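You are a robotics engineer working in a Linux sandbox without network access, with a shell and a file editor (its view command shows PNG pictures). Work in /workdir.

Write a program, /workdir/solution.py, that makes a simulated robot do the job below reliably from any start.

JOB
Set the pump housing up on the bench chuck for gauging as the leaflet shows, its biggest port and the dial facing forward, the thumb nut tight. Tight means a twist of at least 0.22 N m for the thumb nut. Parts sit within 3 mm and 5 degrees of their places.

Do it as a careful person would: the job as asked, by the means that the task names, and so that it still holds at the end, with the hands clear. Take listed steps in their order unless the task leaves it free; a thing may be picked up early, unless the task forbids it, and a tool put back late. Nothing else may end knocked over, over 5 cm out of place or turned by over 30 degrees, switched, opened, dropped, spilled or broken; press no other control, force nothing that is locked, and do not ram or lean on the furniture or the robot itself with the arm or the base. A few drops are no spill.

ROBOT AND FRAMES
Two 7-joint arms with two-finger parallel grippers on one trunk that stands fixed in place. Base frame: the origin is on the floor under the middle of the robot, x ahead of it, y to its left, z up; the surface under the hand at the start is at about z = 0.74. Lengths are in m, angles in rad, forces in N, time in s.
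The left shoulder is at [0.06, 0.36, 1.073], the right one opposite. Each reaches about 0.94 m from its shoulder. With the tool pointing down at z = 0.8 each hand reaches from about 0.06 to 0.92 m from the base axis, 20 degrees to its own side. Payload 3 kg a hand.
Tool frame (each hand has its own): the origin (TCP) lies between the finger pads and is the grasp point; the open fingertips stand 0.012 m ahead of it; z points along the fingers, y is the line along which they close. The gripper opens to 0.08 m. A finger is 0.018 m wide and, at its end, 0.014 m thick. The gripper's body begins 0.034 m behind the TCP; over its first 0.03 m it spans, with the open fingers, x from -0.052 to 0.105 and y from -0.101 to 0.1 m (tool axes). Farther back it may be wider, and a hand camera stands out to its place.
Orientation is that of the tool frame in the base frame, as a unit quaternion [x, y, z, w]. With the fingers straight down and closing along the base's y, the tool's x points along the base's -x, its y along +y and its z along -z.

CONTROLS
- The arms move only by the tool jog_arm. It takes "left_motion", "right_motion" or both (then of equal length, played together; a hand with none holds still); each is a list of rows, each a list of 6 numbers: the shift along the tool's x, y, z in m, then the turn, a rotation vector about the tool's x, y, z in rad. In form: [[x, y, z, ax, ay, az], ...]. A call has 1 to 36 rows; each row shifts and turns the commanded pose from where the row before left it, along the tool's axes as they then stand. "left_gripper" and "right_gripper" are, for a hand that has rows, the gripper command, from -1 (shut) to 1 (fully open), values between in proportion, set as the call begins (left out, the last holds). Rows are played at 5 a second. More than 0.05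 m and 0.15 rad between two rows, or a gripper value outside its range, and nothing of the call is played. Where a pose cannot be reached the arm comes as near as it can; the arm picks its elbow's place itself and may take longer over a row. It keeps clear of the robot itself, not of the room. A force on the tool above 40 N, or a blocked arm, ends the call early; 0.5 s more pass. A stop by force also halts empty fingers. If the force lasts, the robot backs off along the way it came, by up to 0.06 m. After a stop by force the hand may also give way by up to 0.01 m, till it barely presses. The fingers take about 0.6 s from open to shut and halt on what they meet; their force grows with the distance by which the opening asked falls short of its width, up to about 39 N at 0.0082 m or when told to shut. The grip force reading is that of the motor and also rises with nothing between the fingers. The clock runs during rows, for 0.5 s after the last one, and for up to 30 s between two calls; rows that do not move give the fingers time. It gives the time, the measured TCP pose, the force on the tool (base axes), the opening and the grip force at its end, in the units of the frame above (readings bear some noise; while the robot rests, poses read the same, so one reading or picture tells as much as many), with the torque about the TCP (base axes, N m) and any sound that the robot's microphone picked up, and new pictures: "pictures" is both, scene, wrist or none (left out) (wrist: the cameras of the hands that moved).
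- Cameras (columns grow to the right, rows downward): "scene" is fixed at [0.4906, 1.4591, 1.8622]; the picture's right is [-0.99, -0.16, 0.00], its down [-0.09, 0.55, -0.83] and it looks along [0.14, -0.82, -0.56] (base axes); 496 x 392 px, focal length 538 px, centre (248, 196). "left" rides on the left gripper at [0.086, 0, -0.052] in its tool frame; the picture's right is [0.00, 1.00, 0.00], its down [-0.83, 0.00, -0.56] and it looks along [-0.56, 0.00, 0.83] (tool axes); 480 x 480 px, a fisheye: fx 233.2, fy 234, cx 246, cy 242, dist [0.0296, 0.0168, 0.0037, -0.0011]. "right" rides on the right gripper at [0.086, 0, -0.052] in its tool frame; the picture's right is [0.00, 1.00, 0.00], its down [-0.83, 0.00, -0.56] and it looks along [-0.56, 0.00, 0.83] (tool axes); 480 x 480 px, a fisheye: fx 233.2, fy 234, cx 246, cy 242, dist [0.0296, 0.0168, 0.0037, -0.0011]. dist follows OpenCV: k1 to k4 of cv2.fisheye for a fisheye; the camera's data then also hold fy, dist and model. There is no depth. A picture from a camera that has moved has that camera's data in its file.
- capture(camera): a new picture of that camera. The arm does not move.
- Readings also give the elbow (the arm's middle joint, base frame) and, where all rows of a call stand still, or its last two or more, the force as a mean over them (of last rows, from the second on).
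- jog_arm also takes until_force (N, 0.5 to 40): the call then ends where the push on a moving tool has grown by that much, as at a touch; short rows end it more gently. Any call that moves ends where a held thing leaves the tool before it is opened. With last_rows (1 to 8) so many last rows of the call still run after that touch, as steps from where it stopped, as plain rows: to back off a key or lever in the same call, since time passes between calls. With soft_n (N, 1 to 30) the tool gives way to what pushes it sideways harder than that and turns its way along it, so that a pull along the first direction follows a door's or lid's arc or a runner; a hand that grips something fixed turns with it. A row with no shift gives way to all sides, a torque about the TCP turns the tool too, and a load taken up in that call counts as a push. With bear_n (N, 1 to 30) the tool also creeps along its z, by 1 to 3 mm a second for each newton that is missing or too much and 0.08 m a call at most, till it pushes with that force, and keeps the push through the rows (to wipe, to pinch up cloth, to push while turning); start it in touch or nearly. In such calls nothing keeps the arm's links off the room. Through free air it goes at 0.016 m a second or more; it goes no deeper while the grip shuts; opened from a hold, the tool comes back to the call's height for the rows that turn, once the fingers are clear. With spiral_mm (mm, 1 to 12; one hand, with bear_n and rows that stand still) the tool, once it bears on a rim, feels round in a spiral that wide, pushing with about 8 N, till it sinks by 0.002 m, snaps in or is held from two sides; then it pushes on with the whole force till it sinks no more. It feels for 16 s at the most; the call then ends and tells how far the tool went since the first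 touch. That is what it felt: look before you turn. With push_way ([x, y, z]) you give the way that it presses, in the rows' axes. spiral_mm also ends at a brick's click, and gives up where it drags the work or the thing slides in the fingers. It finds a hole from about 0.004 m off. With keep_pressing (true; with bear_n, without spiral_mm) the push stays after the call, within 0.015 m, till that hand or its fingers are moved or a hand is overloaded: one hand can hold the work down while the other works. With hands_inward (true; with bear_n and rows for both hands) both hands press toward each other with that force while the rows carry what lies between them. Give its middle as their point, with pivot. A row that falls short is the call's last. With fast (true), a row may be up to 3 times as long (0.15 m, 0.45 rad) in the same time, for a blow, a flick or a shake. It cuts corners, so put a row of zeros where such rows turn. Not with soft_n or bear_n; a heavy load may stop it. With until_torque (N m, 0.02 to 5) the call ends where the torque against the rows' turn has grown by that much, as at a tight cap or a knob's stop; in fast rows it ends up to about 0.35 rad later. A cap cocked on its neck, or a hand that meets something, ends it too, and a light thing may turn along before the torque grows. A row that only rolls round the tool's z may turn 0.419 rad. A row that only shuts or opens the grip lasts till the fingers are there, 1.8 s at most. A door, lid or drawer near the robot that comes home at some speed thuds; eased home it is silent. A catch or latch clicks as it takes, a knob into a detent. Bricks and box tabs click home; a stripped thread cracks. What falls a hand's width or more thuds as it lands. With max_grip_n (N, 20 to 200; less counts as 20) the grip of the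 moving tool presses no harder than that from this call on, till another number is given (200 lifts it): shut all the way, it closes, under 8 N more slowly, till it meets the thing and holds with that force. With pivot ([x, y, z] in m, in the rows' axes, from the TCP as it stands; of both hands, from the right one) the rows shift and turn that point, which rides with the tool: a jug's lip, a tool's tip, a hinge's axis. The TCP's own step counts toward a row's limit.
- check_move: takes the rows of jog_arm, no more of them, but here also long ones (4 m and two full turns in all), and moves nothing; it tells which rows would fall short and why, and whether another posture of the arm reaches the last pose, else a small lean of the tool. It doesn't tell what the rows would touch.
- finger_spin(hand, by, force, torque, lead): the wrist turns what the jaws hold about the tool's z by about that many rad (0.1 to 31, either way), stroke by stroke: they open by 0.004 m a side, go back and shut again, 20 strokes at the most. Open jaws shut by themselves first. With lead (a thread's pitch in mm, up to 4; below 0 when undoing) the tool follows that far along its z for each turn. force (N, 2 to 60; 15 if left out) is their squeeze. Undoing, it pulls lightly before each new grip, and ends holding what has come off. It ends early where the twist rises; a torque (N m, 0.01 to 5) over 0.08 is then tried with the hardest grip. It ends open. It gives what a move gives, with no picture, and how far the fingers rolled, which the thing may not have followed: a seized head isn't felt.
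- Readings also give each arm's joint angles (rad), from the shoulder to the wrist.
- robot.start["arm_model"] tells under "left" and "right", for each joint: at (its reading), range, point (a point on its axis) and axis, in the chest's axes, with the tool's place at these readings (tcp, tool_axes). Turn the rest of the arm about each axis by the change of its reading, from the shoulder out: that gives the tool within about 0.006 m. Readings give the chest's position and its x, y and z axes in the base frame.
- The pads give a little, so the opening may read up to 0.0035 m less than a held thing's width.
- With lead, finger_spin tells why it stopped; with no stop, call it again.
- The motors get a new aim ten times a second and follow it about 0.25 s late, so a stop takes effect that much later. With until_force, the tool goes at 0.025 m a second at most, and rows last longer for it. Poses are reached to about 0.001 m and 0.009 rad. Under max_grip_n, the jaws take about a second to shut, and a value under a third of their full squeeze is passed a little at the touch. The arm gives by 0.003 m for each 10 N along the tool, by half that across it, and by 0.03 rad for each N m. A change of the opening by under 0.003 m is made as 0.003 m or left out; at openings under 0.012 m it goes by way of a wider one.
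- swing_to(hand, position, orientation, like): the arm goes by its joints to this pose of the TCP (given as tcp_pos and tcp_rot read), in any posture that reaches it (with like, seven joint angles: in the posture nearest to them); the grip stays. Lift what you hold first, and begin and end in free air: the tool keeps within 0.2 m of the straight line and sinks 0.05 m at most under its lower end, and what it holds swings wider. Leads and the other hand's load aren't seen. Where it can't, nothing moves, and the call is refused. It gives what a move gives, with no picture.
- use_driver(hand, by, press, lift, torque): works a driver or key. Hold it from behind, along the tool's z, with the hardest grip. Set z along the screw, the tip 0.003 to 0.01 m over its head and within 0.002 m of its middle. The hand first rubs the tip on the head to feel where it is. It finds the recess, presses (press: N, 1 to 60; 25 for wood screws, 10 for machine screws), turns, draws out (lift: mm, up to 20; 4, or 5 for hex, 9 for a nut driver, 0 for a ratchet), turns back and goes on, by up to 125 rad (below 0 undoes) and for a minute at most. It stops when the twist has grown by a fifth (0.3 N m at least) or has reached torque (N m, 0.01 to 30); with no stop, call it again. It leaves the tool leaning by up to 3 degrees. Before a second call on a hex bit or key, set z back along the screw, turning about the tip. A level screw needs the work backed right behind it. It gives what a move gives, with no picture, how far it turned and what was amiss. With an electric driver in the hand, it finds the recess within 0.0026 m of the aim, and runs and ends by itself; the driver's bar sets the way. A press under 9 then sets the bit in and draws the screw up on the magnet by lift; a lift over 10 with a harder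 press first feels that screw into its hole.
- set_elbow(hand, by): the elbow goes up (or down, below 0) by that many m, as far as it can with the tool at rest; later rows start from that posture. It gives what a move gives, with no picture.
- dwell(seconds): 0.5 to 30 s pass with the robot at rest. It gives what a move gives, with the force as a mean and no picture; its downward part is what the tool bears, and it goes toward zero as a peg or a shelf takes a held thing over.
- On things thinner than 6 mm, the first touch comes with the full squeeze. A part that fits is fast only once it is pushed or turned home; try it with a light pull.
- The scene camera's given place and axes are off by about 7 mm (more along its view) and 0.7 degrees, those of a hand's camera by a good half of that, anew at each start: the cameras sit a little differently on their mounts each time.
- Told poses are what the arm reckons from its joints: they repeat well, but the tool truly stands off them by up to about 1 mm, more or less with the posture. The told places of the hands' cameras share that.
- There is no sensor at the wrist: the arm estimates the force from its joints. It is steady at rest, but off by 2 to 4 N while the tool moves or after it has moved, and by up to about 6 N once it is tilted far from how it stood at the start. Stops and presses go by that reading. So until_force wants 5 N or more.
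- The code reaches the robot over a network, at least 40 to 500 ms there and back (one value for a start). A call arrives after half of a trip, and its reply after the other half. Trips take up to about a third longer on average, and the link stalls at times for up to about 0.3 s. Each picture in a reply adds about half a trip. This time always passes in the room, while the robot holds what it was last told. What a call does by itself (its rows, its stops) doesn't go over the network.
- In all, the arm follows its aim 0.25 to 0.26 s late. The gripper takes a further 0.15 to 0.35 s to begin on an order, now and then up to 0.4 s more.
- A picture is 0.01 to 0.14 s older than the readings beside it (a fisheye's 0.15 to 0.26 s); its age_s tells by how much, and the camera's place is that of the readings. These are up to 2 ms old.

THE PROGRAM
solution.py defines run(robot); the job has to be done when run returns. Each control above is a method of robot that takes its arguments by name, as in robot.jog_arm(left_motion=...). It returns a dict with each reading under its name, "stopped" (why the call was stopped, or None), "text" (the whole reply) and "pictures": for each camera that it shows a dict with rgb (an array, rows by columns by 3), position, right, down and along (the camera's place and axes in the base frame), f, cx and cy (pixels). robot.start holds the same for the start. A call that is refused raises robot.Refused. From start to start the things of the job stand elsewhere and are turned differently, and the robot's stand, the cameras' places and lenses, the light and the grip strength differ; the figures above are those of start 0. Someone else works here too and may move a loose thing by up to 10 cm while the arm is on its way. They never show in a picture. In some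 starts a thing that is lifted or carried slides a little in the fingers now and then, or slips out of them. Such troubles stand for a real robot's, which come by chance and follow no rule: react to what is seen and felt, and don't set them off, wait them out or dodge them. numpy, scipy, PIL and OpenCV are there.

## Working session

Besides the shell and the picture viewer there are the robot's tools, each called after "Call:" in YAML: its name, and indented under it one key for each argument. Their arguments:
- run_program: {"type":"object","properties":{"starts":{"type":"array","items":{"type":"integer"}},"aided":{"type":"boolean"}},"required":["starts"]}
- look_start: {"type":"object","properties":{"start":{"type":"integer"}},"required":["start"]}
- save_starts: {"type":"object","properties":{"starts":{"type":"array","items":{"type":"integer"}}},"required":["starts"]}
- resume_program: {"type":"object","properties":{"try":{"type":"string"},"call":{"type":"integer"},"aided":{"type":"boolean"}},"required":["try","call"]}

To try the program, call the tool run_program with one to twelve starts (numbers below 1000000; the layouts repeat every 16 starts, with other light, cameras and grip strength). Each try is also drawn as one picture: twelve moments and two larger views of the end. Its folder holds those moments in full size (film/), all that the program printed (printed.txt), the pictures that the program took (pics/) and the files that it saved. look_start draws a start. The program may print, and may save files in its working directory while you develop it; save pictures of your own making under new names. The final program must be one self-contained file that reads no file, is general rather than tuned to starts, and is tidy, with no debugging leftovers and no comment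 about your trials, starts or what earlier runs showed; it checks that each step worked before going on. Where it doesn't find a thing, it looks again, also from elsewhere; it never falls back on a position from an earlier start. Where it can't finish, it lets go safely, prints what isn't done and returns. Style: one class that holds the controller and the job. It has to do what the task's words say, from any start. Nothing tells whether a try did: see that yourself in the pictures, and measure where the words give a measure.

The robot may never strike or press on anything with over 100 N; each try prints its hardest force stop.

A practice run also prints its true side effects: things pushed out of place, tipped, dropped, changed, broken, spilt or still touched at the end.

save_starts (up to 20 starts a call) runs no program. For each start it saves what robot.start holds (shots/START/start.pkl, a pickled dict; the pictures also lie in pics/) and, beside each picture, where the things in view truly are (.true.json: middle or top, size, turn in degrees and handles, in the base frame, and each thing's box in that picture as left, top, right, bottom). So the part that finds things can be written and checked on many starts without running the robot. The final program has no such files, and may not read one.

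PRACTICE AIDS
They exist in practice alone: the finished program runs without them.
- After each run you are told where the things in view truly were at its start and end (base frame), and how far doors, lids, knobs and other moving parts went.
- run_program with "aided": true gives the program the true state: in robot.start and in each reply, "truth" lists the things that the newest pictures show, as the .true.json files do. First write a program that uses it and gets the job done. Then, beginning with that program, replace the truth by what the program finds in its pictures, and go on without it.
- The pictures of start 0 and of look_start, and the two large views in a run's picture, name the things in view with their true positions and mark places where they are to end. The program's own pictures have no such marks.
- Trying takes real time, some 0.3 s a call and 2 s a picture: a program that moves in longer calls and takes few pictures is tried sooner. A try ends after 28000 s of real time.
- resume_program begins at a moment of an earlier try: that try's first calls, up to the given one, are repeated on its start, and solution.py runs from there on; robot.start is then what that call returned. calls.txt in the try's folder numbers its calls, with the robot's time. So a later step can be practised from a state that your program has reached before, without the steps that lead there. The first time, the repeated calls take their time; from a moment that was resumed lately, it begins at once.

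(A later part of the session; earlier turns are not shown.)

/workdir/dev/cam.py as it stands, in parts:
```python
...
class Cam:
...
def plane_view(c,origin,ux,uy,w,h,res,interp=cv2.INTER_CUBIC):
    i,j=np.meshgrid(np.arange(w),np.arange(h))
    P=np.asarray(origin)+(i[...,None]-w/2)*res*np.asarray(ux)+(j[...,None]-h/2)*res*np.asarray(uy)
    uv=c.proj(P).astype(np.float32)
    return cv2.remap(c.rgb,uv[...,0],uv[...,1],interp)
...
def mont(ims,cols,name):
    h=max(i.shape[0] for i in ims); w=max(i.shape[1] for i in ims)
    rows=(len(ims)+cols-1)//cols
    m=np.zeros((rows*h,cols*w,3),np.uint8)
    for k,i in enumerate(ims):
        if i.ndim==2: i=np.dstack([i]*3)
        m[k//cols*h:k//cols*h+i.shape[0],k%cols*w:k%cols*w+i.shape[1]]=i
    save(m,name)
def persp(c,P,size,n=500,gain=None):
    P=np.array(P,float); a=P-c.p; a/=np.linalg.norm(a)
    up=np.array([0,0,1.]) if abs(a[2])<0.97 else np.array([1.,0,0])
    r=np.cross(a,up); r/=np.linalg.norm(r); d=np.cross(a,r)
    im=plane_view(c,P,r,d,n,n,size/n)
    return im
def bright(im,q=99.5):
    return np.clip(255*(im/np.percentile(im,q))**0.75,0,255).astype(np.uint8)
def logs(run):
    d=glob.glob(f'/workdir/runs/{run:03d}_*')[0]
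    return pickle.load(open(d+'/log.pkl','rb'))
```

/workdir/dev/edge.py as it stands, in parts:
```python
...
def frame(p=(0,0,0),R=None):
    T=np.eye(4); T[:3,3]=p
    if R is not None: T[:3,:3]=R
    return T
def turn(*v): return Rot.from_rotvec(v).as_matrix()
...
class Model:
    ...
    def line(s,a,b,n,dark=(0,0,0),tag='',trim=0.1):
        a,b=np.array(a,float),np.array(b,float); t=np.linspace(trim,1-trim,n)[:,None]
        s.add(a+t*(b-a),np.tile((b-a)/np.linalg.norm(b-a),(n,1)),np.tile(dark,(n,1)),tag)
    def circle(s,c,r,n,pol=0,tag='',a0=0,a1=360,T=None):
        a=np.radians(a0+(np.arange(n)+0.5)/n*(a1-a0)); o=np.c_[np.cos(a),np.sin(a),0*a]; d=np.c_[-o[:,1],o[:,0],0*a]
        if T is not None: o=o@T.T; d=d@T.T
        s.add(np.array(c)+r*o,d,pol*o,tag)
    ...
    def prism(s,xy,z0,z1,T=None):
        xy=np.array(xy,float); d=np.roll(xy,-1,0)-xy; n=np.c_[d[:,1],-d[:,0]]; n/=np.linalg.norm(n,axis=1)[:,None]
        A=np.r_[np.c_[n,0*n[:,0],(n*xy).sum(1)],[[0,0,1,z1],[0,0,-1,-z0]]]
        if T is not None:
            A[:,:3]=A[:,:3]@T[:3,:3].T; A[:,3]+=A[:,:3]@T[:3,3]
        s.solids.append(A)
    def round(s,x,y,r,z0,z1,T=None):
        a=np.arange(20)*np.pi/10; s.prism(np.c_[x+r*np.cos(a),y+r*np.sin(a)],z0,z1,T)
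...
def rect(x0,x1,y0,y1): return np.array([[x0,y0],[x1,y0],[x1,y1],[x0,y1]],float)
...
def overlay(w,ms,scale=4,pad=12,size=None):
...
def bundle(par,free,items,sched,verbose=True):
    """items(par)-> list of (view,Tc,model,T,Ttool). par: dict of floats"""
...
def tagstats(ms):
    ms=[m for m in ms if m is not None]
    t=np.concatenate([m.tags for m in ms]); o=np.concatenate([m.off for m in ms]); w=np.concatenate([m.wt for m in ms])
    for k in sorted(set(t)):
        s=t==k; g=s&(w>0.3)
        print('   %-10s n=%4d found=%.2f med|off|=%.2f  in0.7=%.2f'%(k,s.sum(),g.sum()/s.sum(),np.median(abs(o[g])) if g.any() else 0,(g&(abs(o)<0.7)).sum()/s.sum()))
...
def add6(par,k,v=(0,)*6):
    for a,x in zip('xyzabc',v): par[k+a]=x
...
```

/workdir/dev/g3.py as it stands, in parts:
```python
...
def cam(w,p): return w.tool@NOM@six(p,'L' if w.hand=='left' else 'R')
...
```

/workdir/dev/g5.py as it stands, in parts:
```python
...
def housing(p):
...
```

Call:
run_program:
  starts: [13]
  aided: true

```text
start 13: the program ran to its end; ended at 45 s after 28 calls; force stops 0; side effects: none; picture: runs/006_start13/film.png
truly, at the start (base frame, m): top jaw middle [0.601, 0.142, 0.754], turned -105.0 degrees; top jaw middle [0.662, 0.134, 0.754], turned -79.0 degrees; top jaw middle [0.744, 0.14, 0.754], turned -95.0 degrees; pump housing middle [0.747, 0.359, 0.784], turned -69.0 degrees; setting disc middle [0.612, -0.055, 0.775], turned -92.0 degrees; gauge arm middle [0.746, -0.19, 0.747], turned -85.0 degrees; dial gauge middle [0.826, -0.243, 0.802], turned -94.0 degrees; thumb nut middle [0.665, -0.198, 0.754], turned -80.0 degrees
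truly, at the end (base frame, m): top jaw middle [0.601, 0.142, 0.754], turned -105.0 degrees; top jaw middle [0.662, 0.134, 0.754], turned -79.0 degrees; top jaw middle [0.744, 0.14, 0.754], turned -95.0 degrees; pump housing middle [0.747, 0.359, 0.784], turned -69.0 degrees; setting disc middle [0.612, -0.055, 0.775], turned -92.0 degrees; gauge arm middle [0.746, -0.19, 0.747], turned -85.0 degrees; dial gauge middle [0.826, -0.243, 0.802], turned -94.0 degrees; thumb nut middle [0.665, -0.198, 0.754], turned -80.0 degrees
ow 2: the arm is stretched; short by 0.132 m and 0.0 rad; no clear posture reaches the last pose from here)', 'truth': [{'name': 'top jaw', 'centre': [0.601, 0.142, 0.754], 'size': [0.05, 0.021, 0.028], 'yaw': -105.0, 'tilt': 0, 'foot_top_z': [0.74, 0.768]}, {'name': 'top jaw', 'centre': [0.662, 0.134, 0.754], 'size': [0.05, 0.021, 0.028], 'yaw': -79.0, 'tilt': 0, 'foot_top_z': [0.74, 0.768]}, {'name': 'top jaw', 'centre': [0.744, 0.14, 0.754], 'size': [0.05, 0.021, 0.028], 'yaw': -95.0, 'tilt': 0, 'foot_top_z': [0.74, 0.768]}, {'name': 'pump housing', 'centre': [0.747, 0.359, 0.784], 'size': [0.127, 0.127, 0.088], 'yaw': -69.0, 'tilt': 0, 'foot_top_z': [0.74, 0.828]}, {'name': 'setting disc', 'centre': [0.612, -0.055, 0.775], 'size': [0.073, 0.073, 0.07], 'yaw': -92.0, 'tilt': 0, 'foot_top_z': [0.74, 0.81]}, {'name': 'gauge arm', 'centre': [0.746, -0.19, 0.747], 'size': [0.127, 0.026, 0.014], 'yaw': -85.0, 'tilt': 0, 'foot_top_z': [0.74, 0.754]}, {'name': 'dial gauge', 'centre': [0.826, -0.243, 0.802], 'size': [0.057, 0.023, 0.113], 'yaw': -94.0, 'tilt': 0, 'foot_top_z': [0.745, 0.859]}, {'name': 'thumb nut', 'centre': [0.665, -0.198, 0.754], 'size': [0.034, 0.034, 0.028], 'yaw': -80.0, 'tilt': 0, 'foot_top_z': [0.74, 0.768]}], 'pictures': {}}
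{'stopped': None, 'text': 'every row is in reach', 'every row is in reach': '', 'truth': [{'name': 'top jaw', 'centre': [0.601, 0.142, 0.754], 'size': [0.05, 0.021, 0.028], 'yaw': -105.0, 'tilt': 0, 'foot_top_z': [0.74, 0.768]}, {'name': 'top jaw', 'centre': [0.662, 0.134, 0.754], 'size': [0.05, 0.021, 0.028], 'yaw': -79.0, 'tilt': 0, 'foot_top_z': [0.74, 0.768]}, {'name': 'top jaw', 'centre': [0.744, 0.14, 0.754], 'size': [0.05, 0.021, 0.028], 'yaw': -95.0, 'tilt': 0, 'foot_top_z': [0.74, 0.768]}, {'name': 'pump housing', 'centre': [0.747, 0.359, 0.784], 'size': [0.127, 0.127, 0.088], 'yaw': -69.0, 'tilt': 0, 'foot_top_z': [0.74, 0.828]}, {'name': 'setting disc', 'centre': [0.612, -0.055, 0.775], 'size': [0.073, 0.073, 0.07], 'yaw': -92.0, 'tilt': 0, 'foot_top_z': [0.74, 0.81]}, {'name': 'gauge arm', 'centre': [0.746, -0.19, 0.747], 'size': [0.127, 0.026, 0.014], 'yaw': -85.0, 'tilt': 0, 'foot_top_z': [0.74, 0.754]}, {'name': 'dial gauge', 'centre': [0.826, -0.243, 0.802], 'size': [0.057, 0.023, 0.113], 'yaw': -94.0, 'tilt': 0, 'foot_top_z': [0.745, 0.859]}, {'name': 'thumb nut', 'centre': [0.665, -0.198, 0.754], 'size': [0.034, 0.034, 0.028], 'yaw': -80.0, 'tilt': 0, 'foot_top_z': [0.74, 0.768]}], 'pictures': {}}
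```

```bash
cd /workdir/dev; cat ../runs/006*/printed.txt | cut -c1-1800; python3 -c "
from cam import *
L=logs(6)
mont([cv2.resize(bright(e['pic']['rgb'][60:400,80:420]),(640,640),interpolation=cv2.INTER_CUBIC) for e in L],3,'a')"
```

```text
{'left': {'at': [0.11257, -0.3564, 0.15132, 2.24432, 0.05393, 1.24983, 0.23806], 'range': [[-2.86234, 2.86234], [-1.72788, 1.72788], [-2.86234, 2.86234], [0.10472, 3.03687], [-2.86234, 2.86234], [-0.57596, 3.12414], [-3.64774, 2.07694]], 'point': [[0.06, 0.36, 0.0], [0.06, 0.36, 0.0], [-0.0496, 0.3724, 0.2961], [0.025, 0.3514, 0.3246], [0.4034, 0.2553, 0.2818], [0.4034, 0.2553, 0.2818], [0.489, 0.2347, 0.1749]], 'axis': [[0.0, 0.0, -1.0], [0.1124, 0.9937, 0.0], [0.3467, -0.0392, -0.9372], [0.2515, 0.9664, 0.0526], [-0.9226, 0.223, 0.3149], [0.2354, 0.9719, 0.0015], [-0.001, -0.0013, 1.0]], 'slides': [False, False, False, False, False, False, False], 'tcp': [0.4891, 0.2348, 0.0749], 'tool_axes': [[-1.0, -0.0005, -0.001], [-0.0005, 1.0, 0.0013], [0.001, 0.0013, -1.0]]}, 'right': {'at': [0.14975, -0.32987, 0.09809, 2.12249, 0.03211, 1.34896, 0.23649], 'range': [[-2.86234, 2.86234], [-1.72788, 1.72788], [-2.86234, 2.86234], [0.10472, 3.03687], [-2.86234, 2.86234], [-0.57596, 3.12414], [-3.64774, 2.07694]], 'point': [[0.06, -0.36, 0.0], [0.06, -0.36, 0.0], [-0.0412, -0.3753, 0.299], [0.0344, -0.3557, 0.3256], [0.4156, -0.2615, 0.321], [0.4156, -0.2615, 0.321], [0.5011, -0.241, 0.2139]], 'axis': [[0.0, 0.0, 1.0], [-0.1493, 0.9888, 0.0], [-0.3204, -0.0484, 0.9461], [-0.2401, 0.9702, -0.0317], [0.9483, 0.2275, -0.2212], [-0.2333, 0.9724, -0.0004], [-0.001, -0.0007, -1.0]], 'slides': [False, False, False, False, False, False, False], 'tcp': [0.501, -0.2411, 0.1139], 'tool_axes': [[-1.0, 0.0009, 0.001], [0.0009, 1.0, -0.0007], [-0.001, -0.0007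, -1.0]]}}
move left [0.55 0.12 1.  ] err mm [-1.1 -0.1  0.6] deg [0.23 0.   0.  ] F [0.2, -0.3, 0.3] w 0.0799 None t 1.6
[ 0.55       -0.07588954  1.15315835] [[ 0.00000000e+00 -1.00000000e+00 -9.59799406e-17]
 [-7.17621090e-01  0.00000000e+00  6.96433752e-01]
 [-6.96433752e-01  1.11022302e-16 -7.17621090e-01]]
move right [ 0.55   -0.0759  1.1532] err mm [ 0.1 -0.5 -0.2] deg [ 0.21 -0.15 -0.06] F [1.3, 2.0, -0.2] w 0.0799 None t 5.6
move left [0.55 0.12 1.  ] err mm [ 0.2 -0.5  0. ] deg [ 0.11 -0.11  0.  ] F [0.0, -0.9, 0.2] w 0.0799 None t 6.3
move left [0.55 0.12 1.  ] err mm [ 0.2  0.6 -0.2] deg [-0.11  0.46  0.  ] F [0.6, -0.8, 1.3] w 0.0799 None t 7.7
move left [0.55 0.12 1.  ] err mm [ 0.3 -0.5  0. ] deg [ 0.11 -0.11  0.  ] F [0.3, -1.1, 1.8] w 0.0799 None t 8.6
move left [0.55 0.12 1.  ] err mm [-0.1  0.3  0.2] deg [ 0.    0.   -0.18] F [0.3, -2.0, -1.4] w 0.0799 None t 10.6
move left [0.55 0.12 1.  ] err mm [-0.3  0.7  0.1] deg [-0.16 -0.    0.32] F [-0.7, -1.0, 0.4] w 0.0799 None t 13.1
move left [0.55 0.12 1.  ] err mm [-0.1  0.2  0.3] deg [ 0.11 -0.04 -0.03] F [-0.3, -0.6, -0.1] w 0.0799 None t 15.0
move left [0.55 0.12 1.  ] err mm [-0.1  0.   0.4] deg [ 0.08 -0.08 -0.22] F [-0.4, -1.5, -0.4] w 0.0799 None t 16.8
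move left [0.55 0.12 1.  ] err mm [ 0.1 -0.5  0.1] deg [ 0.13 -0.22  0.21] F [1.4, -0.9, -0.1] w 0.0799 None t 20.4
move left [0.55 0.12 1.  ] err mm [ 0.1 -0.2  0.2] deg [-0.4  -0.1   0.11] F [0.2, -1.4, -0.4] w 0.0799 None t 23.4
move left [0.55 0.12 1.  ] err mm [ 0.  -0.2  0.5] deg [0.23 0.34 0.03] F [0.5, -1.0, -1.1] w 0.0799 None t 27.6
move left [0.55 0.12 1.  ] err mm [-0.1  0.  -0.2] deg [ 0.16 -0.   -0.16] F [0.3, 0.1, -0.1] w 0.0799 None t 30.2
move left [0.55 0.12 1.  ] err mm [-0.2 -0.1 -0.2] deg [ 0.04 -0.11 -0.08] F [0.9, -0.8, 0.1] w 0.0799 None t 32.3
move left [0.55 0.12 1.  ] err mm [-0.4  0.  -0.6] deg [ 0.    0.   -0.11] F [2.4, 0.4, 0.5] w 0.0799 None t 34.2
move left [0.55 0.12 1.07] err mm [ 0.5 -0.1 -0.1] deg [-0.27  0.24  0.1 ] F [4.5, 0.4, -1.4] w 0.0799 None t 37.8
move left [0.55 0.12 1.07] err mm [-0.4  0.   0. ] deg [0.05 0.   0.09] F [3.2, -0.5, 0.5] w 0.0799 None t 40.9
move left [0.55 0.12 1.  ] err mm [ 0.1 -0.6 -0.1] deg [-0.11  0.    0.23] F [1.2, -2.1, -0.9] w 0.0799 None t 44.5
{'stopped': None, 'text': 'every row is in reach', 'every row is in reach': '', 'truth': [{'name': 'top jaw', 'centre': [0.601, 0.142, 0.754], 'size': [0.05, 0.021, 0.028], 'yaw': -105.0, 'tilt': 0, 'foot_top_z': [0.74, 0.768]}, {'name': 'top jaw', 'centre': [0.662, 0.134, 0.754], 'size': [0.05, 0.021, 0.028], 'yaw': -79.0, 'tilt': 0, 'foot_top_z': [0.74, 0.768]}, {'name': 'top jaw', 'centre': [0.744, 0.14, 0.754], 'size': [0.05, 0.021, 0.028], 'yaw': -95.0, 'tilt': 0, 'foot_top_z': [0.74, 0.768]}, {'name': 'pump housing', 'centre': [0.747, 0.359, 0.784], 'size': [0.127, 0.127, 0.088], 'yaw': -69.0, 'tilt': 0, 'foot_top_z': [0.74, 0.828]}, {'name': 'setting disc', 'centre': [0.612, -0.055, 0.775], 'size': [0.073, 0.073, 0.07], 'yaw': -92.0, 'tilt': 0, 'foot_top_z':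 [0.74, 0.81]}, {'name': 'gauge arm', 'centre': [0.746, -0.19, 0.747], 'size': [0.127, 0.026, 0.014], 'yaw': -85.0, 'tilt': 0, 'foot_top_z': [0.74, 0.754]}, {'name': 'dial gauge', 'centre': [0.826, -0.243, 0.802], 'size': [0.057, 0.023, 0.113], 'yaw': -94.0, 'tilt': 0, 'foot_top_z': [0.745, 0.859]}, {'name': 'thumb nut', 'centre': [0.665, -0.198, 0.754], 'size': [0.034, 0.034, 0.028], 'yaw': -80.0, 'tilt': 0, 'foot_top_z': [0.74, 0.768]}], 'pictures': {}}
{'stopped': None, 'text': 'left hand would fall short: row 2 (row 2: joint 2, 7 at its end (1 is at the shoulder); short by 0.001 m and 0.559 rad; another posture of the arm reaches the last pose)', 'left hand would fall short': 'row 2 (row 2: joint 2, 7 at its end (1 is at the shoulder); short by 0.001 m and 0.559 rad; another posture of the arm reaches the last pose)', 'truth': [{'name': 'top jaw', 'centre': [0.601, 0.142, 0.754], 'size': [0.05, 0.021, 0.028], 'yaw': -105.0, 'tilt': 0, 'foot_top_z': [0.74, 0.768]}, {'name': 'top jaw', 'centre': [0.662, 0.134, 0.754], 'size': [0.05, 0.021, 0.028], 'yaw': -79.0, 'tilt': 0, 'foot_top_z': [0.74, 0.768]}, {'name': 'top jaw', 'centre': [0.744, 0.14, 0.754], 'size': [0.05, 0.021, 0.028], 'yaw': -95.0, 'tilt': 0, 'foot_top_z': [0.74, 0.768]}, {'name': 'pump housing', 'centre': [0.747, 0.359, 0.784], 'size': [0.127, 0.127, 0.088], 'yaw': -69.0, 'tilt': 0, 'foot_top_z': [0.74, 0.828]}, {'name': 'setting disc', 'centre': [0.612, -0.055, 0.775], 'size': [0.073, 0.073, 0.07], 'yaw': -92.0, 'tilt': 0, 'foot_top_z': [0.74, 0.81]}, {'name': 'gauge arm', 'centre': [0.746, -0.19, 0.747], 'size': [0.127, 0.026, 0.014], 'yaw': -85.0, 'tilt': 0, 'foot_top_z': [0.74, 0.754]}, {'name': 'dial gauge', 'centre': [0.826, -0.243, 0.802], 'size': [0.057, 0.023, 0.113], 'yaw': -94.0, 'tilt': 0, 'foot_top_z':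 [0.745, 0.859]}, {'name': 'thumb nut', 'centre': [0.665, -0.198, 0.754], 'size': [0.034, 0.034, 0.028], 'yaw': -80.0, 'tilt': 0, 'foot_top_z': [0.74, 0.768]}], 'pictures': {}}
{'stopped': None, 'text': 'left hand would fall short: row 2 (row 2: the arm is stretched; short by 0.132 m and 0.0 rad; no clear posture reaches the last pose from here)', 'left hand would fall short': 'row 2 (row 2: the arm is stretched; short by 0.132 m and 0.0 rad; no clear posture reaches the last pose from here)', 'truth': [{'name': 'top jaw', 'centre': [0.601, 0.142, 0.754], 'size': [0.05, 0.021, 0.028], 'yaw': -105.0, 'tilt': 0, 'foot_top_z': [0.74, 0.768]}, {'name': 'top jaw', 'centre': [0.662, 0.134, 0.754], 'size': [0.05, 0.021, 0.028], 'yaw': -79.0, 'tilt': 0, 'foot_top_z': [0.74, 0.768]}, {'name': 'top jaw', 'centre': [0.744, 0.14, 0.754], 'size': [0.05, 0.021, 0.028], 'yaw': -95.0, 'tilt': 0, 'foot_top_z': [0.74, 0.768]}, {'name': 'pump housing', 'centre': [0.747, 0.359, 0.784], 'size': [0.127, 0.127, 0.088], 'yaw': -69.0, 'tilt': 0, 'foot_top_z': [0.74, 0.828]}, {'name': 'setting disc', 'centre': [0.612, -0.055, 0.775], 'size': [0.073, 0.073, 0.07], 'yaw': -92.0, 'tilt': 0, 'foot_top_z': [0.74, 0.81]}, {'name': 'gauge arm', 'centre': [0.746, -0.19, 0.747], 'size': [0.127, 0.026, 0.014], 'yaw': -85.0, 'tilt': 0, 'foot_top_z': [0.74, 0.754]}, {'name': 'dial gauge', 'centre': [0.826, -0.243, 0.802], 'size': [0.057, 0.023, 0.113], 'yaw': -94.0, 'tilt': 0, 'foot_top_z': [0.745, 0.859]}, {'name': 'thumb nut', 'centre': [0.665, -0.198, 0.754], 'size': [0.034, 0.034, 0.028], 'yaw': -80.0, 'tilt': 0, 'foot_top_z': [0.74, 0.768]}], 'pictures': {}}
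{'stopped': None, 'text': 'every row is in reach', 'every row is in reach': '', 'truth': [{'name': 'top jaw', 'centre': [0.601, 0.142, 0.754], 'size': [0.05, 0.021, 0.028], 'yaw': -105.0, 'tilt': 0, 'foot_top_z': [0.74, 0.768]}, {'name': 'top jaw', 'centre': [0.662, 0.134, 0.754], 'size': [0.05, 0.021, 0.028], 'yaw': -79.0, 'tilt': 0, 'foot_top_z': [0.74, 0.768]}, {'name': 'top jaw', 'centre': [0.744, 0.14, 0.754], 'size': [0.05, 0.021, 0.028], 'yaw': -95.0, 'tilt': 0, 'foot_top_z': [0.74, 0.768]}, {'name': 'pump housing', 'centre': [0.747, 0.359, 0.784], 'size': [0.127, 0.127, 0.088], 'yaw': -69.0, 'tilt': 0, 'foot_top_z': [0.74, 0.828]}, {'name': 'setting disc', 'centre': [0.612, -0.055, 0.775], 'size': [0.073, 0.073, 0.07], 'yaw': -92.0, 'tilt': 0, 'foot_top_z': [0.74, 0.81]}, {'name': 'gauge arm', 'centre': [0.746, -0.19, 0.747], 'size': [0.127, 0.026, 0.014], 'yaw': -85.0, 'tilt': 0, 'foot_top_z': [0.74, 0.754]}, {'name': 'dial gauge', 'centre': [0.826, -0.243, 0.802], 'size': [0.057, 0.023, 0.113], 'yaw': -94.0, 'tilt': 0, 'foot_top_z': [0.745, 0.859]}, {'name': 'thumb nut', 'centre': [0.665, -0.198, 0.754], 'size': [0.034, 0.034, 0.028], 'yaw': -80.0, 'tilt': 0, 'foot_top_z': [0.74, 0.768]}], 'pictures': {}}
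```

View /workdir/pics/a.png

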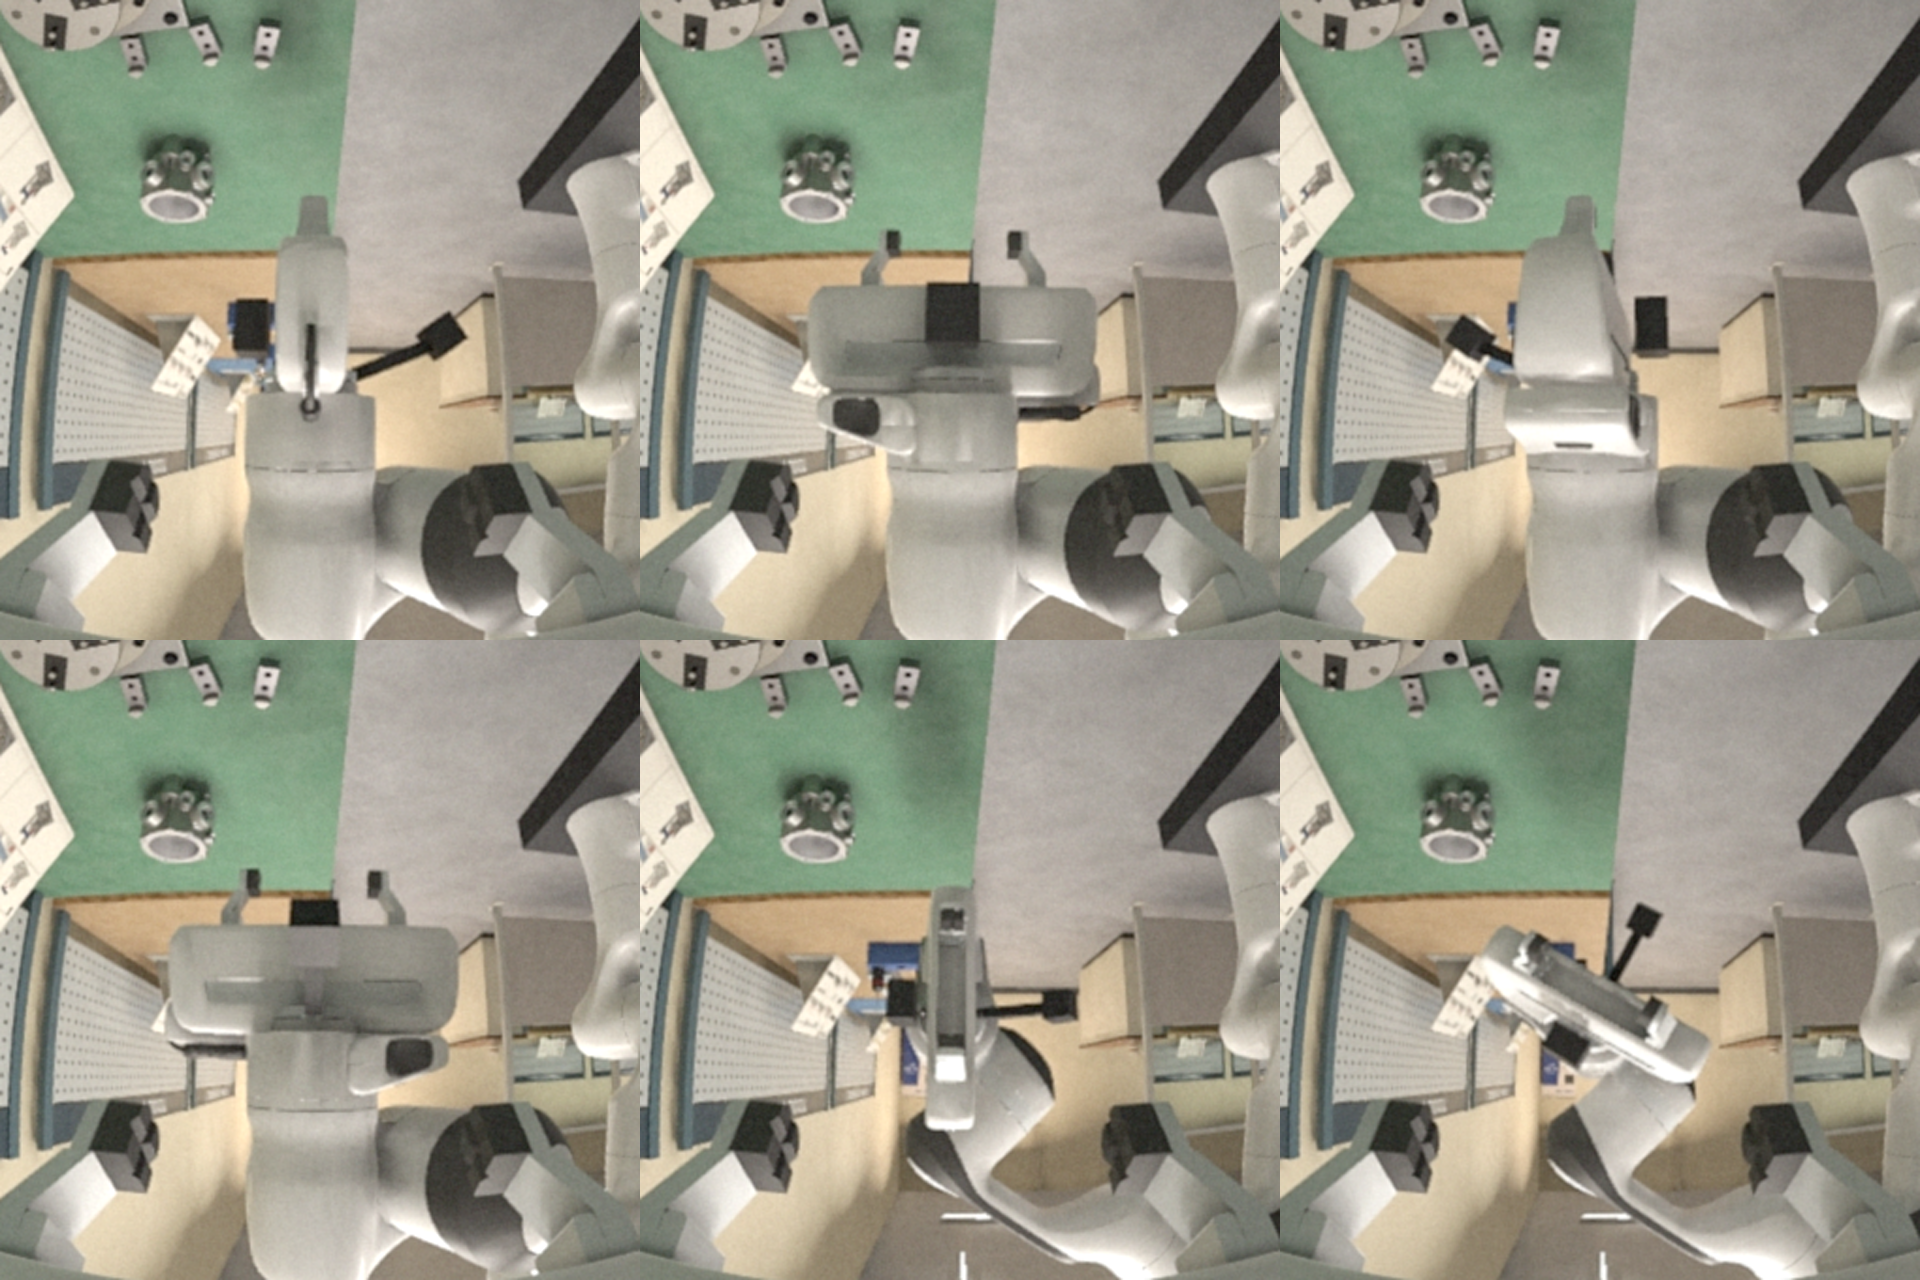

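```bash
cd /workdir/dev; python3 -c "
from cam import *
from scipy.spatial.transform import Rotation as Rot
L=logs(6); ims=[]
for i,ax,ay,o in ((0,0,2,0),(1,1,2,-0.02),(3,1,2,0.02),(4,0,1,-0.06)):
    e=L[i]; c=Cam(e['pic']); p=np.array(e['read']['left_tcp_pos']); R=Rot.from_quat(e['read']['left_tcp_rot']).as_matrix()
    third=3-ax-ay; cen=np.zeros(3); cen[third]=o
    if ay==2: cen[2]=-0.09
    im=bright(plane_view(c,p+R@cen,R[:,ax],R[:,ay],800,800,0.0004))
    for k in range(-8,9):
        cv2.line(im,(400+50*k,0),(400+50*k,800),(255,0,0) if k==0 else (0,0,255),1); cv2.putText(im,str(20*k),(400+50*k+2,14),0,0.45,(255,255,0))
        y=400+50*k+(25 if ay==2 else 0); cv2.line(im,(0,y),(800,y),(0,0,255),1); cv2.putText(im,str(20*k-(80 if ay==2 else 0)),(2,y-2),0,0.45,(255,255,0))
    ims.append(im); print(e['read']['left_joint angles'])
mont(ims,2,'a')"
```

```text
[0.178, 0.08, 0.279, 2.164, -0.021, 0.906, 0.469]
[0.124, 0.077, 0.333, 2.171, -0.028, 0.897, -1.089]
[0.26, 0.077, 0.199, 2.169, -0.023, 0.899, 2.04]
[0.002, 0.086, 0.096, 2.304, 1.557, 1.412, -0.806]
```

View /workdir/pics/a.png

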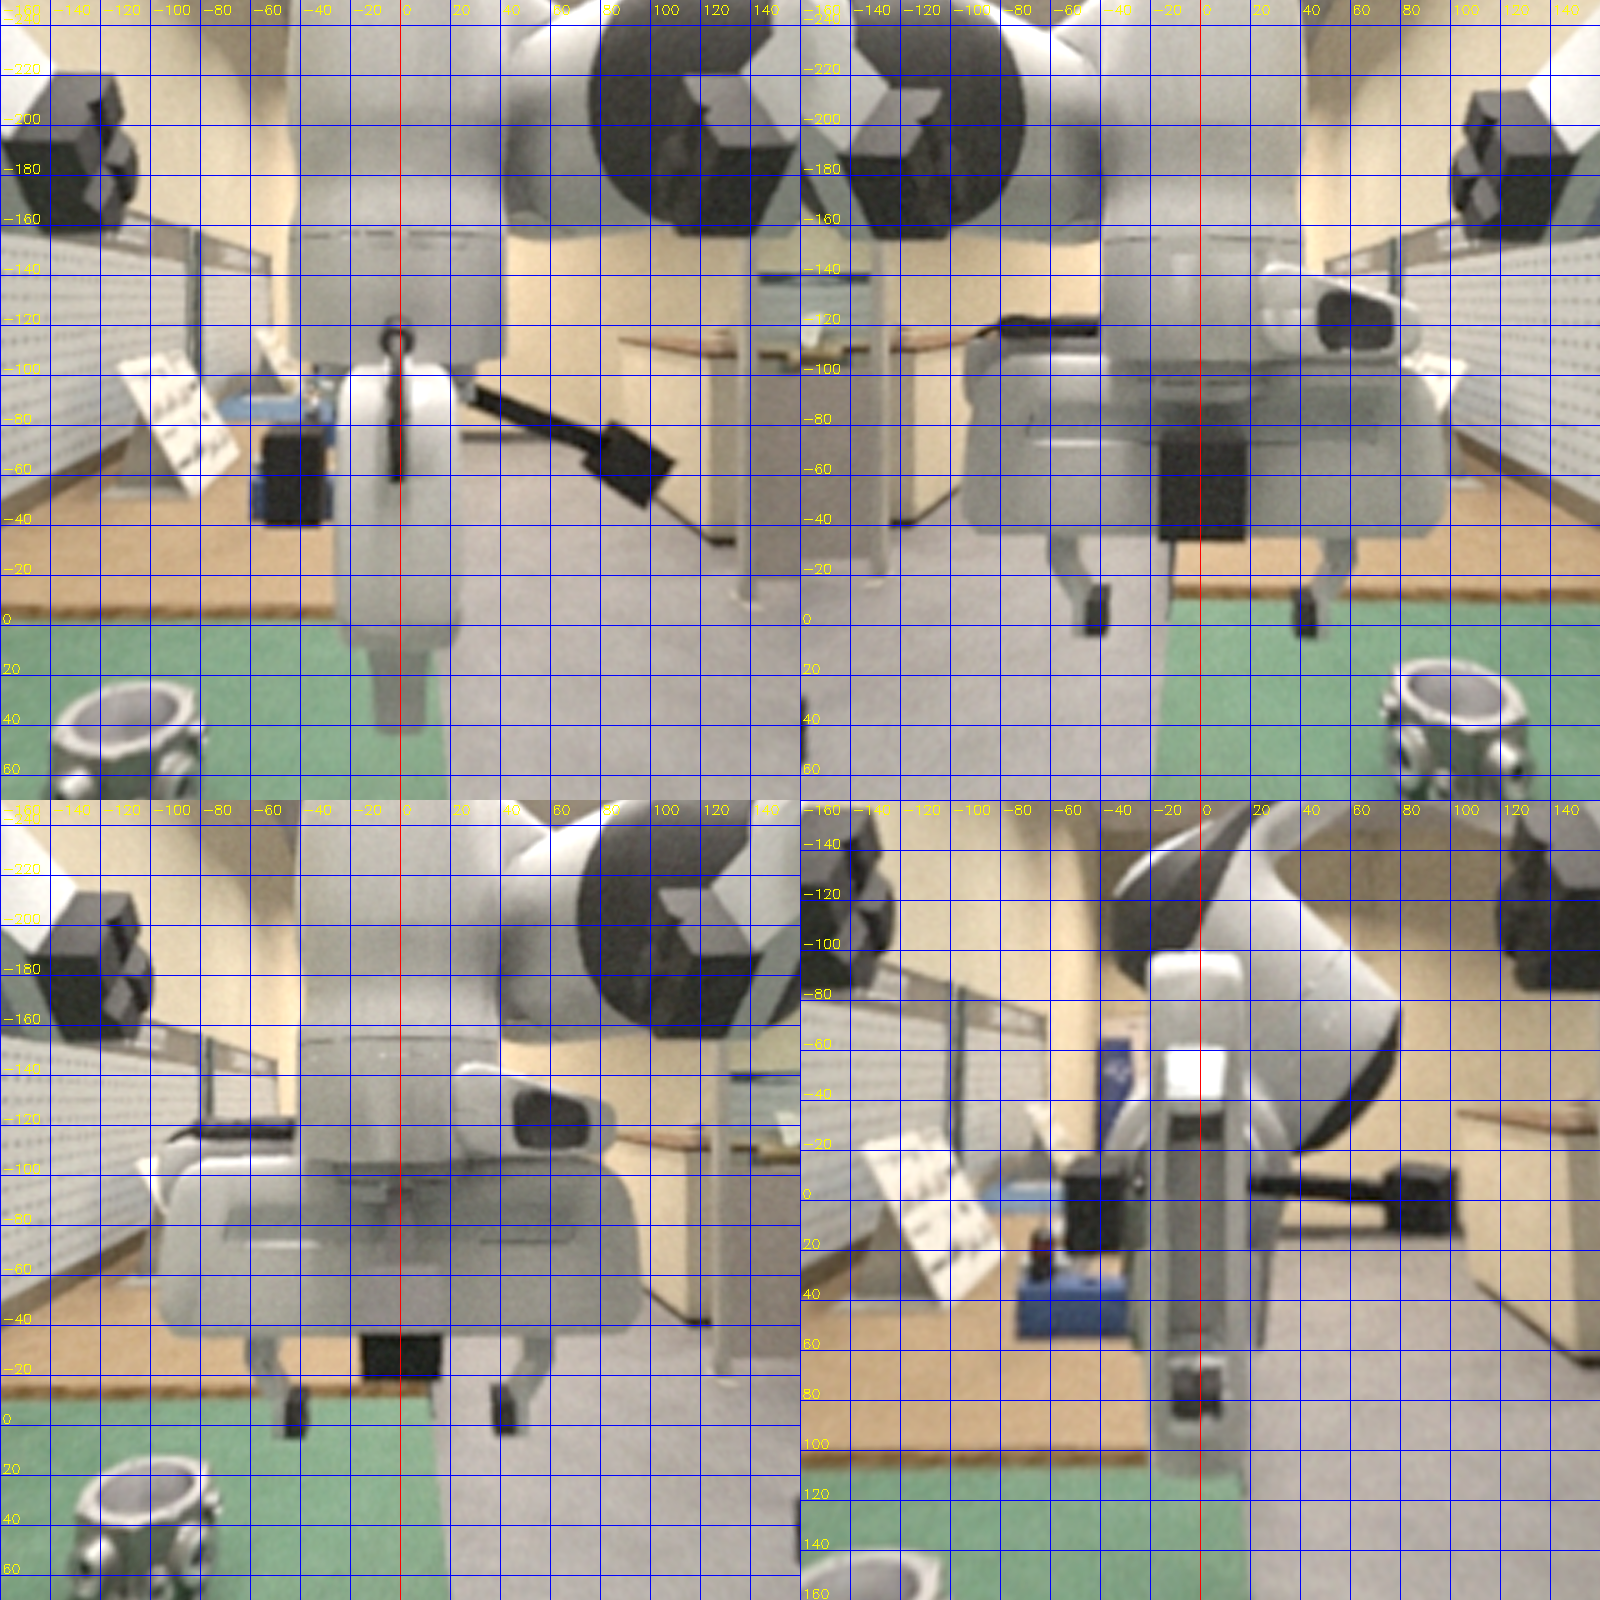

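```bash
cd /workdir/dev; python3 -c "
from cam import *
L=logs(4)
mont([bright(persp(Cam(L[i]['pic']),[0.7694,0.3703,0.79],0.17,480)) for i in range(23,33)]+[bright(persp(Cam(L[i]['pic']),[0.81,-0.248,0.81],0.14,480)) for i in (49,51)],4,'a')"
```

```text
(no output)
```

View /workdir/pics/a.png

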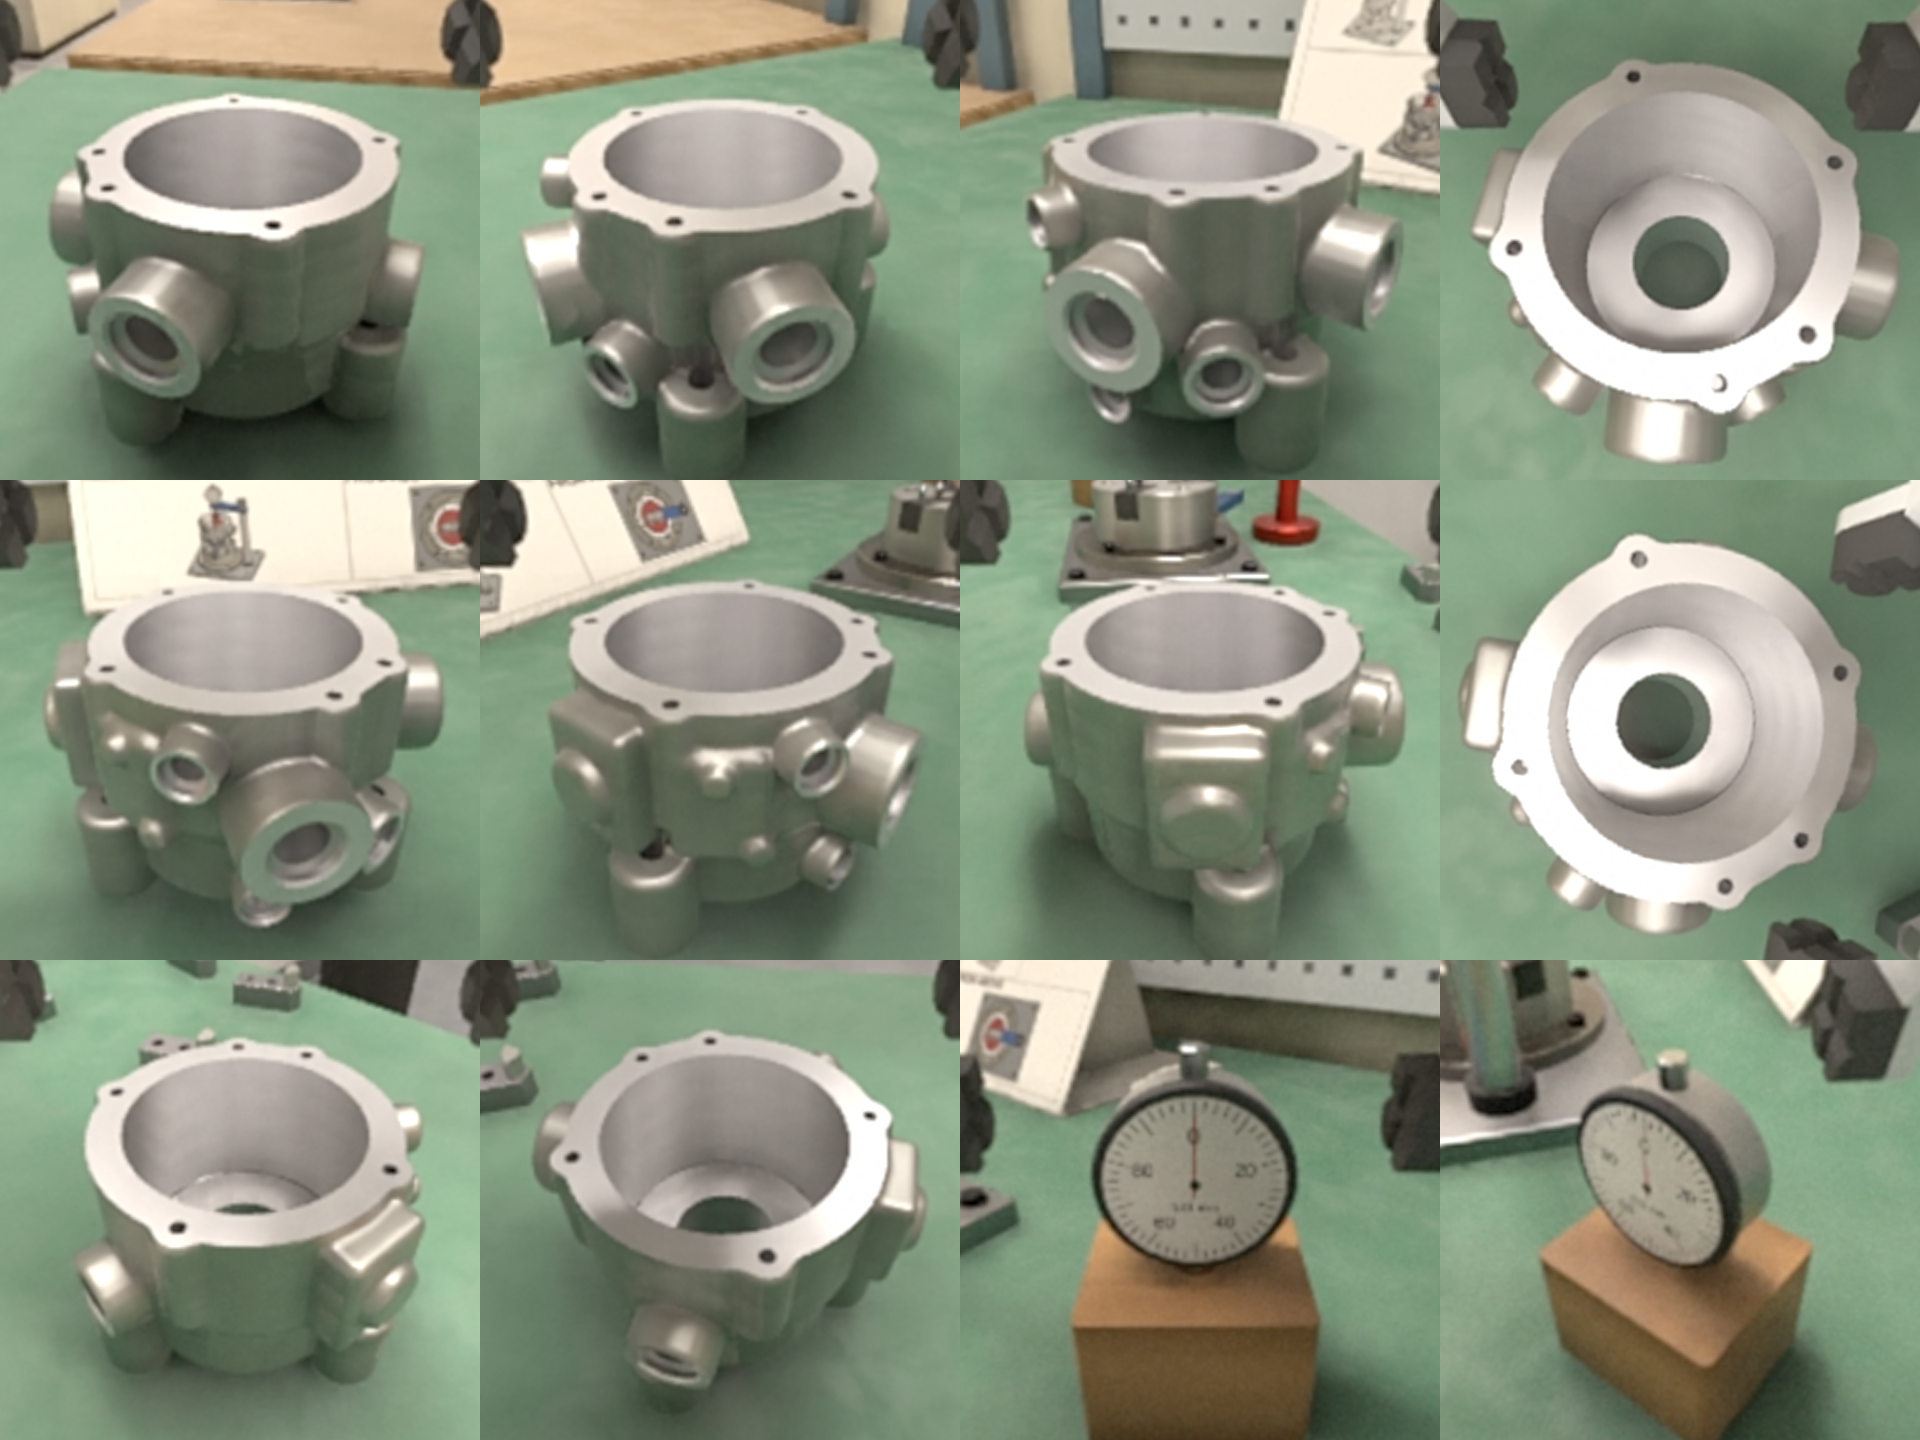

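```bash
cd /workdir/dev; cat > g6.py <<'EOF'
from g5 import *
def port(m,p,k,tag):
    a=p['a'+k]; R=turn(0,0,a)@turn(0,np.pi/2,0); c=np.array([p['d'+k]*np.cos(a),p['d'+k]*np.sin(a),p['z'+k]])
    m.circle(c,p['o'+k],20,0,tag+'o',T=R); m.circle(c,p['i'+k],14,0,tag+'i',T=R)
    m.round(0,0,p['o'+k],-0.02,0,frame(c,R))
def hous(p):
    m=housing(p); h=p['h']
    m.circle([0,0,p['fz']],p['fh'],20,0,'floorhole'); m.circle([0,0,p['fz']],p['fr'],30,0,'floor')
    for k in range(24):
        R=turn(0,0,k*np.pi/12)[:2,:2]; m.prism(rect(0.0372,0.046,-0.0062,0.0062)@R.T,0,h)
    m.round(0,0,0.04,0,p['fz'])
    port(m,p,'P','big'); port(m,p,'Q','sec')
    return m
g=dict(h=0.088,ri=0.037,ro=0.047,hr=0.002,fz=0.02,fh=0.0175,fr=0.036,aP=np.pi,dP=0.063,zP=0.056,oP=0.017,iP=0.0115,aQ=np.radians(-101),dQ=0.061,zQ=0.06,oQ=0.015,iQ=0.0105)
for k,a in enumerate((-164.8,-132.6,-67.5,22.8,107.4)): g[f'a{k}']=np.radians(a); g[f'r{k}']=0.0447
p=dict(par); p.update(g); add6(p,'O',(0.7694,0.3703,0.74,0,0,np.radians(-3.75)))
def it(q):
    m=hous(q); return [(V[i],cam(V[i],q),m,six(q,'O'),V[i].tool) for i in range(23,33)]
bundle(p,{'Ox':.01,'Oy':.01,'Oz':.01,**{k:.01 for k in 'fz fh fr dP zP dQ zQ'.split()},'aQ':.1},it,[(9,3),(8,3),(6,2),(5,2)])
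its,ms=bundle(p,{'Ox':.01,'Oy':.01,'Oz':.01,'Oa':.01,'Ob':.01,**{k:(.05 if k[0]=='a' else .003) for k in g if k!='h'}},it,[(5,2),(4,1),(3,1),(3,.7),(2.5,.5)])
tagstats(ms); print({k:round(np.degrees(p[k]),1) for k in g if k[0]=='a'})
mont([overlay(i[0],[m],size=470) for i,m in zip(its,ms)],4,'a')
EOF
python3 g6.py
```

```text
n 1732 median |r| 0.317
Ox=768.88(0.02)  Oy=370.35(0.02)  Oz=740.55(0.02)  fz=33.94(0.16)  fh=18.68(0.06)  fr=36.34(0.07)  dP=62.95(0.04)  zP=54.70(0.07)  dQ=63.05(0.05)  zQ=60.02(0.08)  aQ=-1758.42(1.10)
n 1734 median |r| 0.198
Ox=768.93(0.05)  Oy=370.48(0.04)  Oz=740.52(0.02)  Oa=1.22(0.47)  Ob=-0.94(0.50)  ri=36.77(0.02)  ro=47.17(0.02)  hr=1.94(0.02)  fz=34.03(0.19)  fh=18.71(0.07)  fr=36.16(0.08)  aP=3133.33(1.15)  dP=63.20(0.06)  zP=54.46(0.09)  oP=17.73(0.06)  iP=11.55(0.09)  aQ=-1755.02(1.27)  dQ=63.18(0.07)  zQ=59.76(0.10)  oQ=16.25(0.07)  iQ=10.73(0.11)  a0=-2871.38(1.72)  r0=44.50(0.08)  a1=-2312.18(1.70)  r1=44.51(0.08)  a2=-1177.70(1.85)  r2=44.55(0.08)  a3=393.90(1.73)  r3=44.52(0.08)  a4=1876.89(1.67)  r4=44.51(0.08)
   bigi       n=  56 found=0.98 med|off|=0.40  in0.7=0.64
   bigo       n= 121 found=0.93 med|off|=0.33  in0.7=0.64
   bore       n= 480 found=0.98 med|off|=0.12  in0.7=0.92
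   floor      n=  79 found=0.97 med|off|=0.38  in0.7=0.75
   floorhole  n=  54 found=1.00 med|off|=0.25  in0.7=0.91
   hole       n= 400 found=0.99 med|off|=0.19  in0.7=0.96
   rim        n= 400 found=0.98 med|off|=0.17  in0.7=0.95
   seci       n=  42 found=0.98 med|off|=0.81  in0.7=0.43
   seco       n= 102 found=0.96 med|off|=0.46  in0.7=0.63
{'aP': np.float64(179.5), 'aQ': np.float64(-100.6), 'a0': np.float64(-164.5), 'a1': np.float64(-132.5), 'a2': np.float64(-67.5), 'a3': np.float64(22.6), 'a4': np.float64(107.5)}
```

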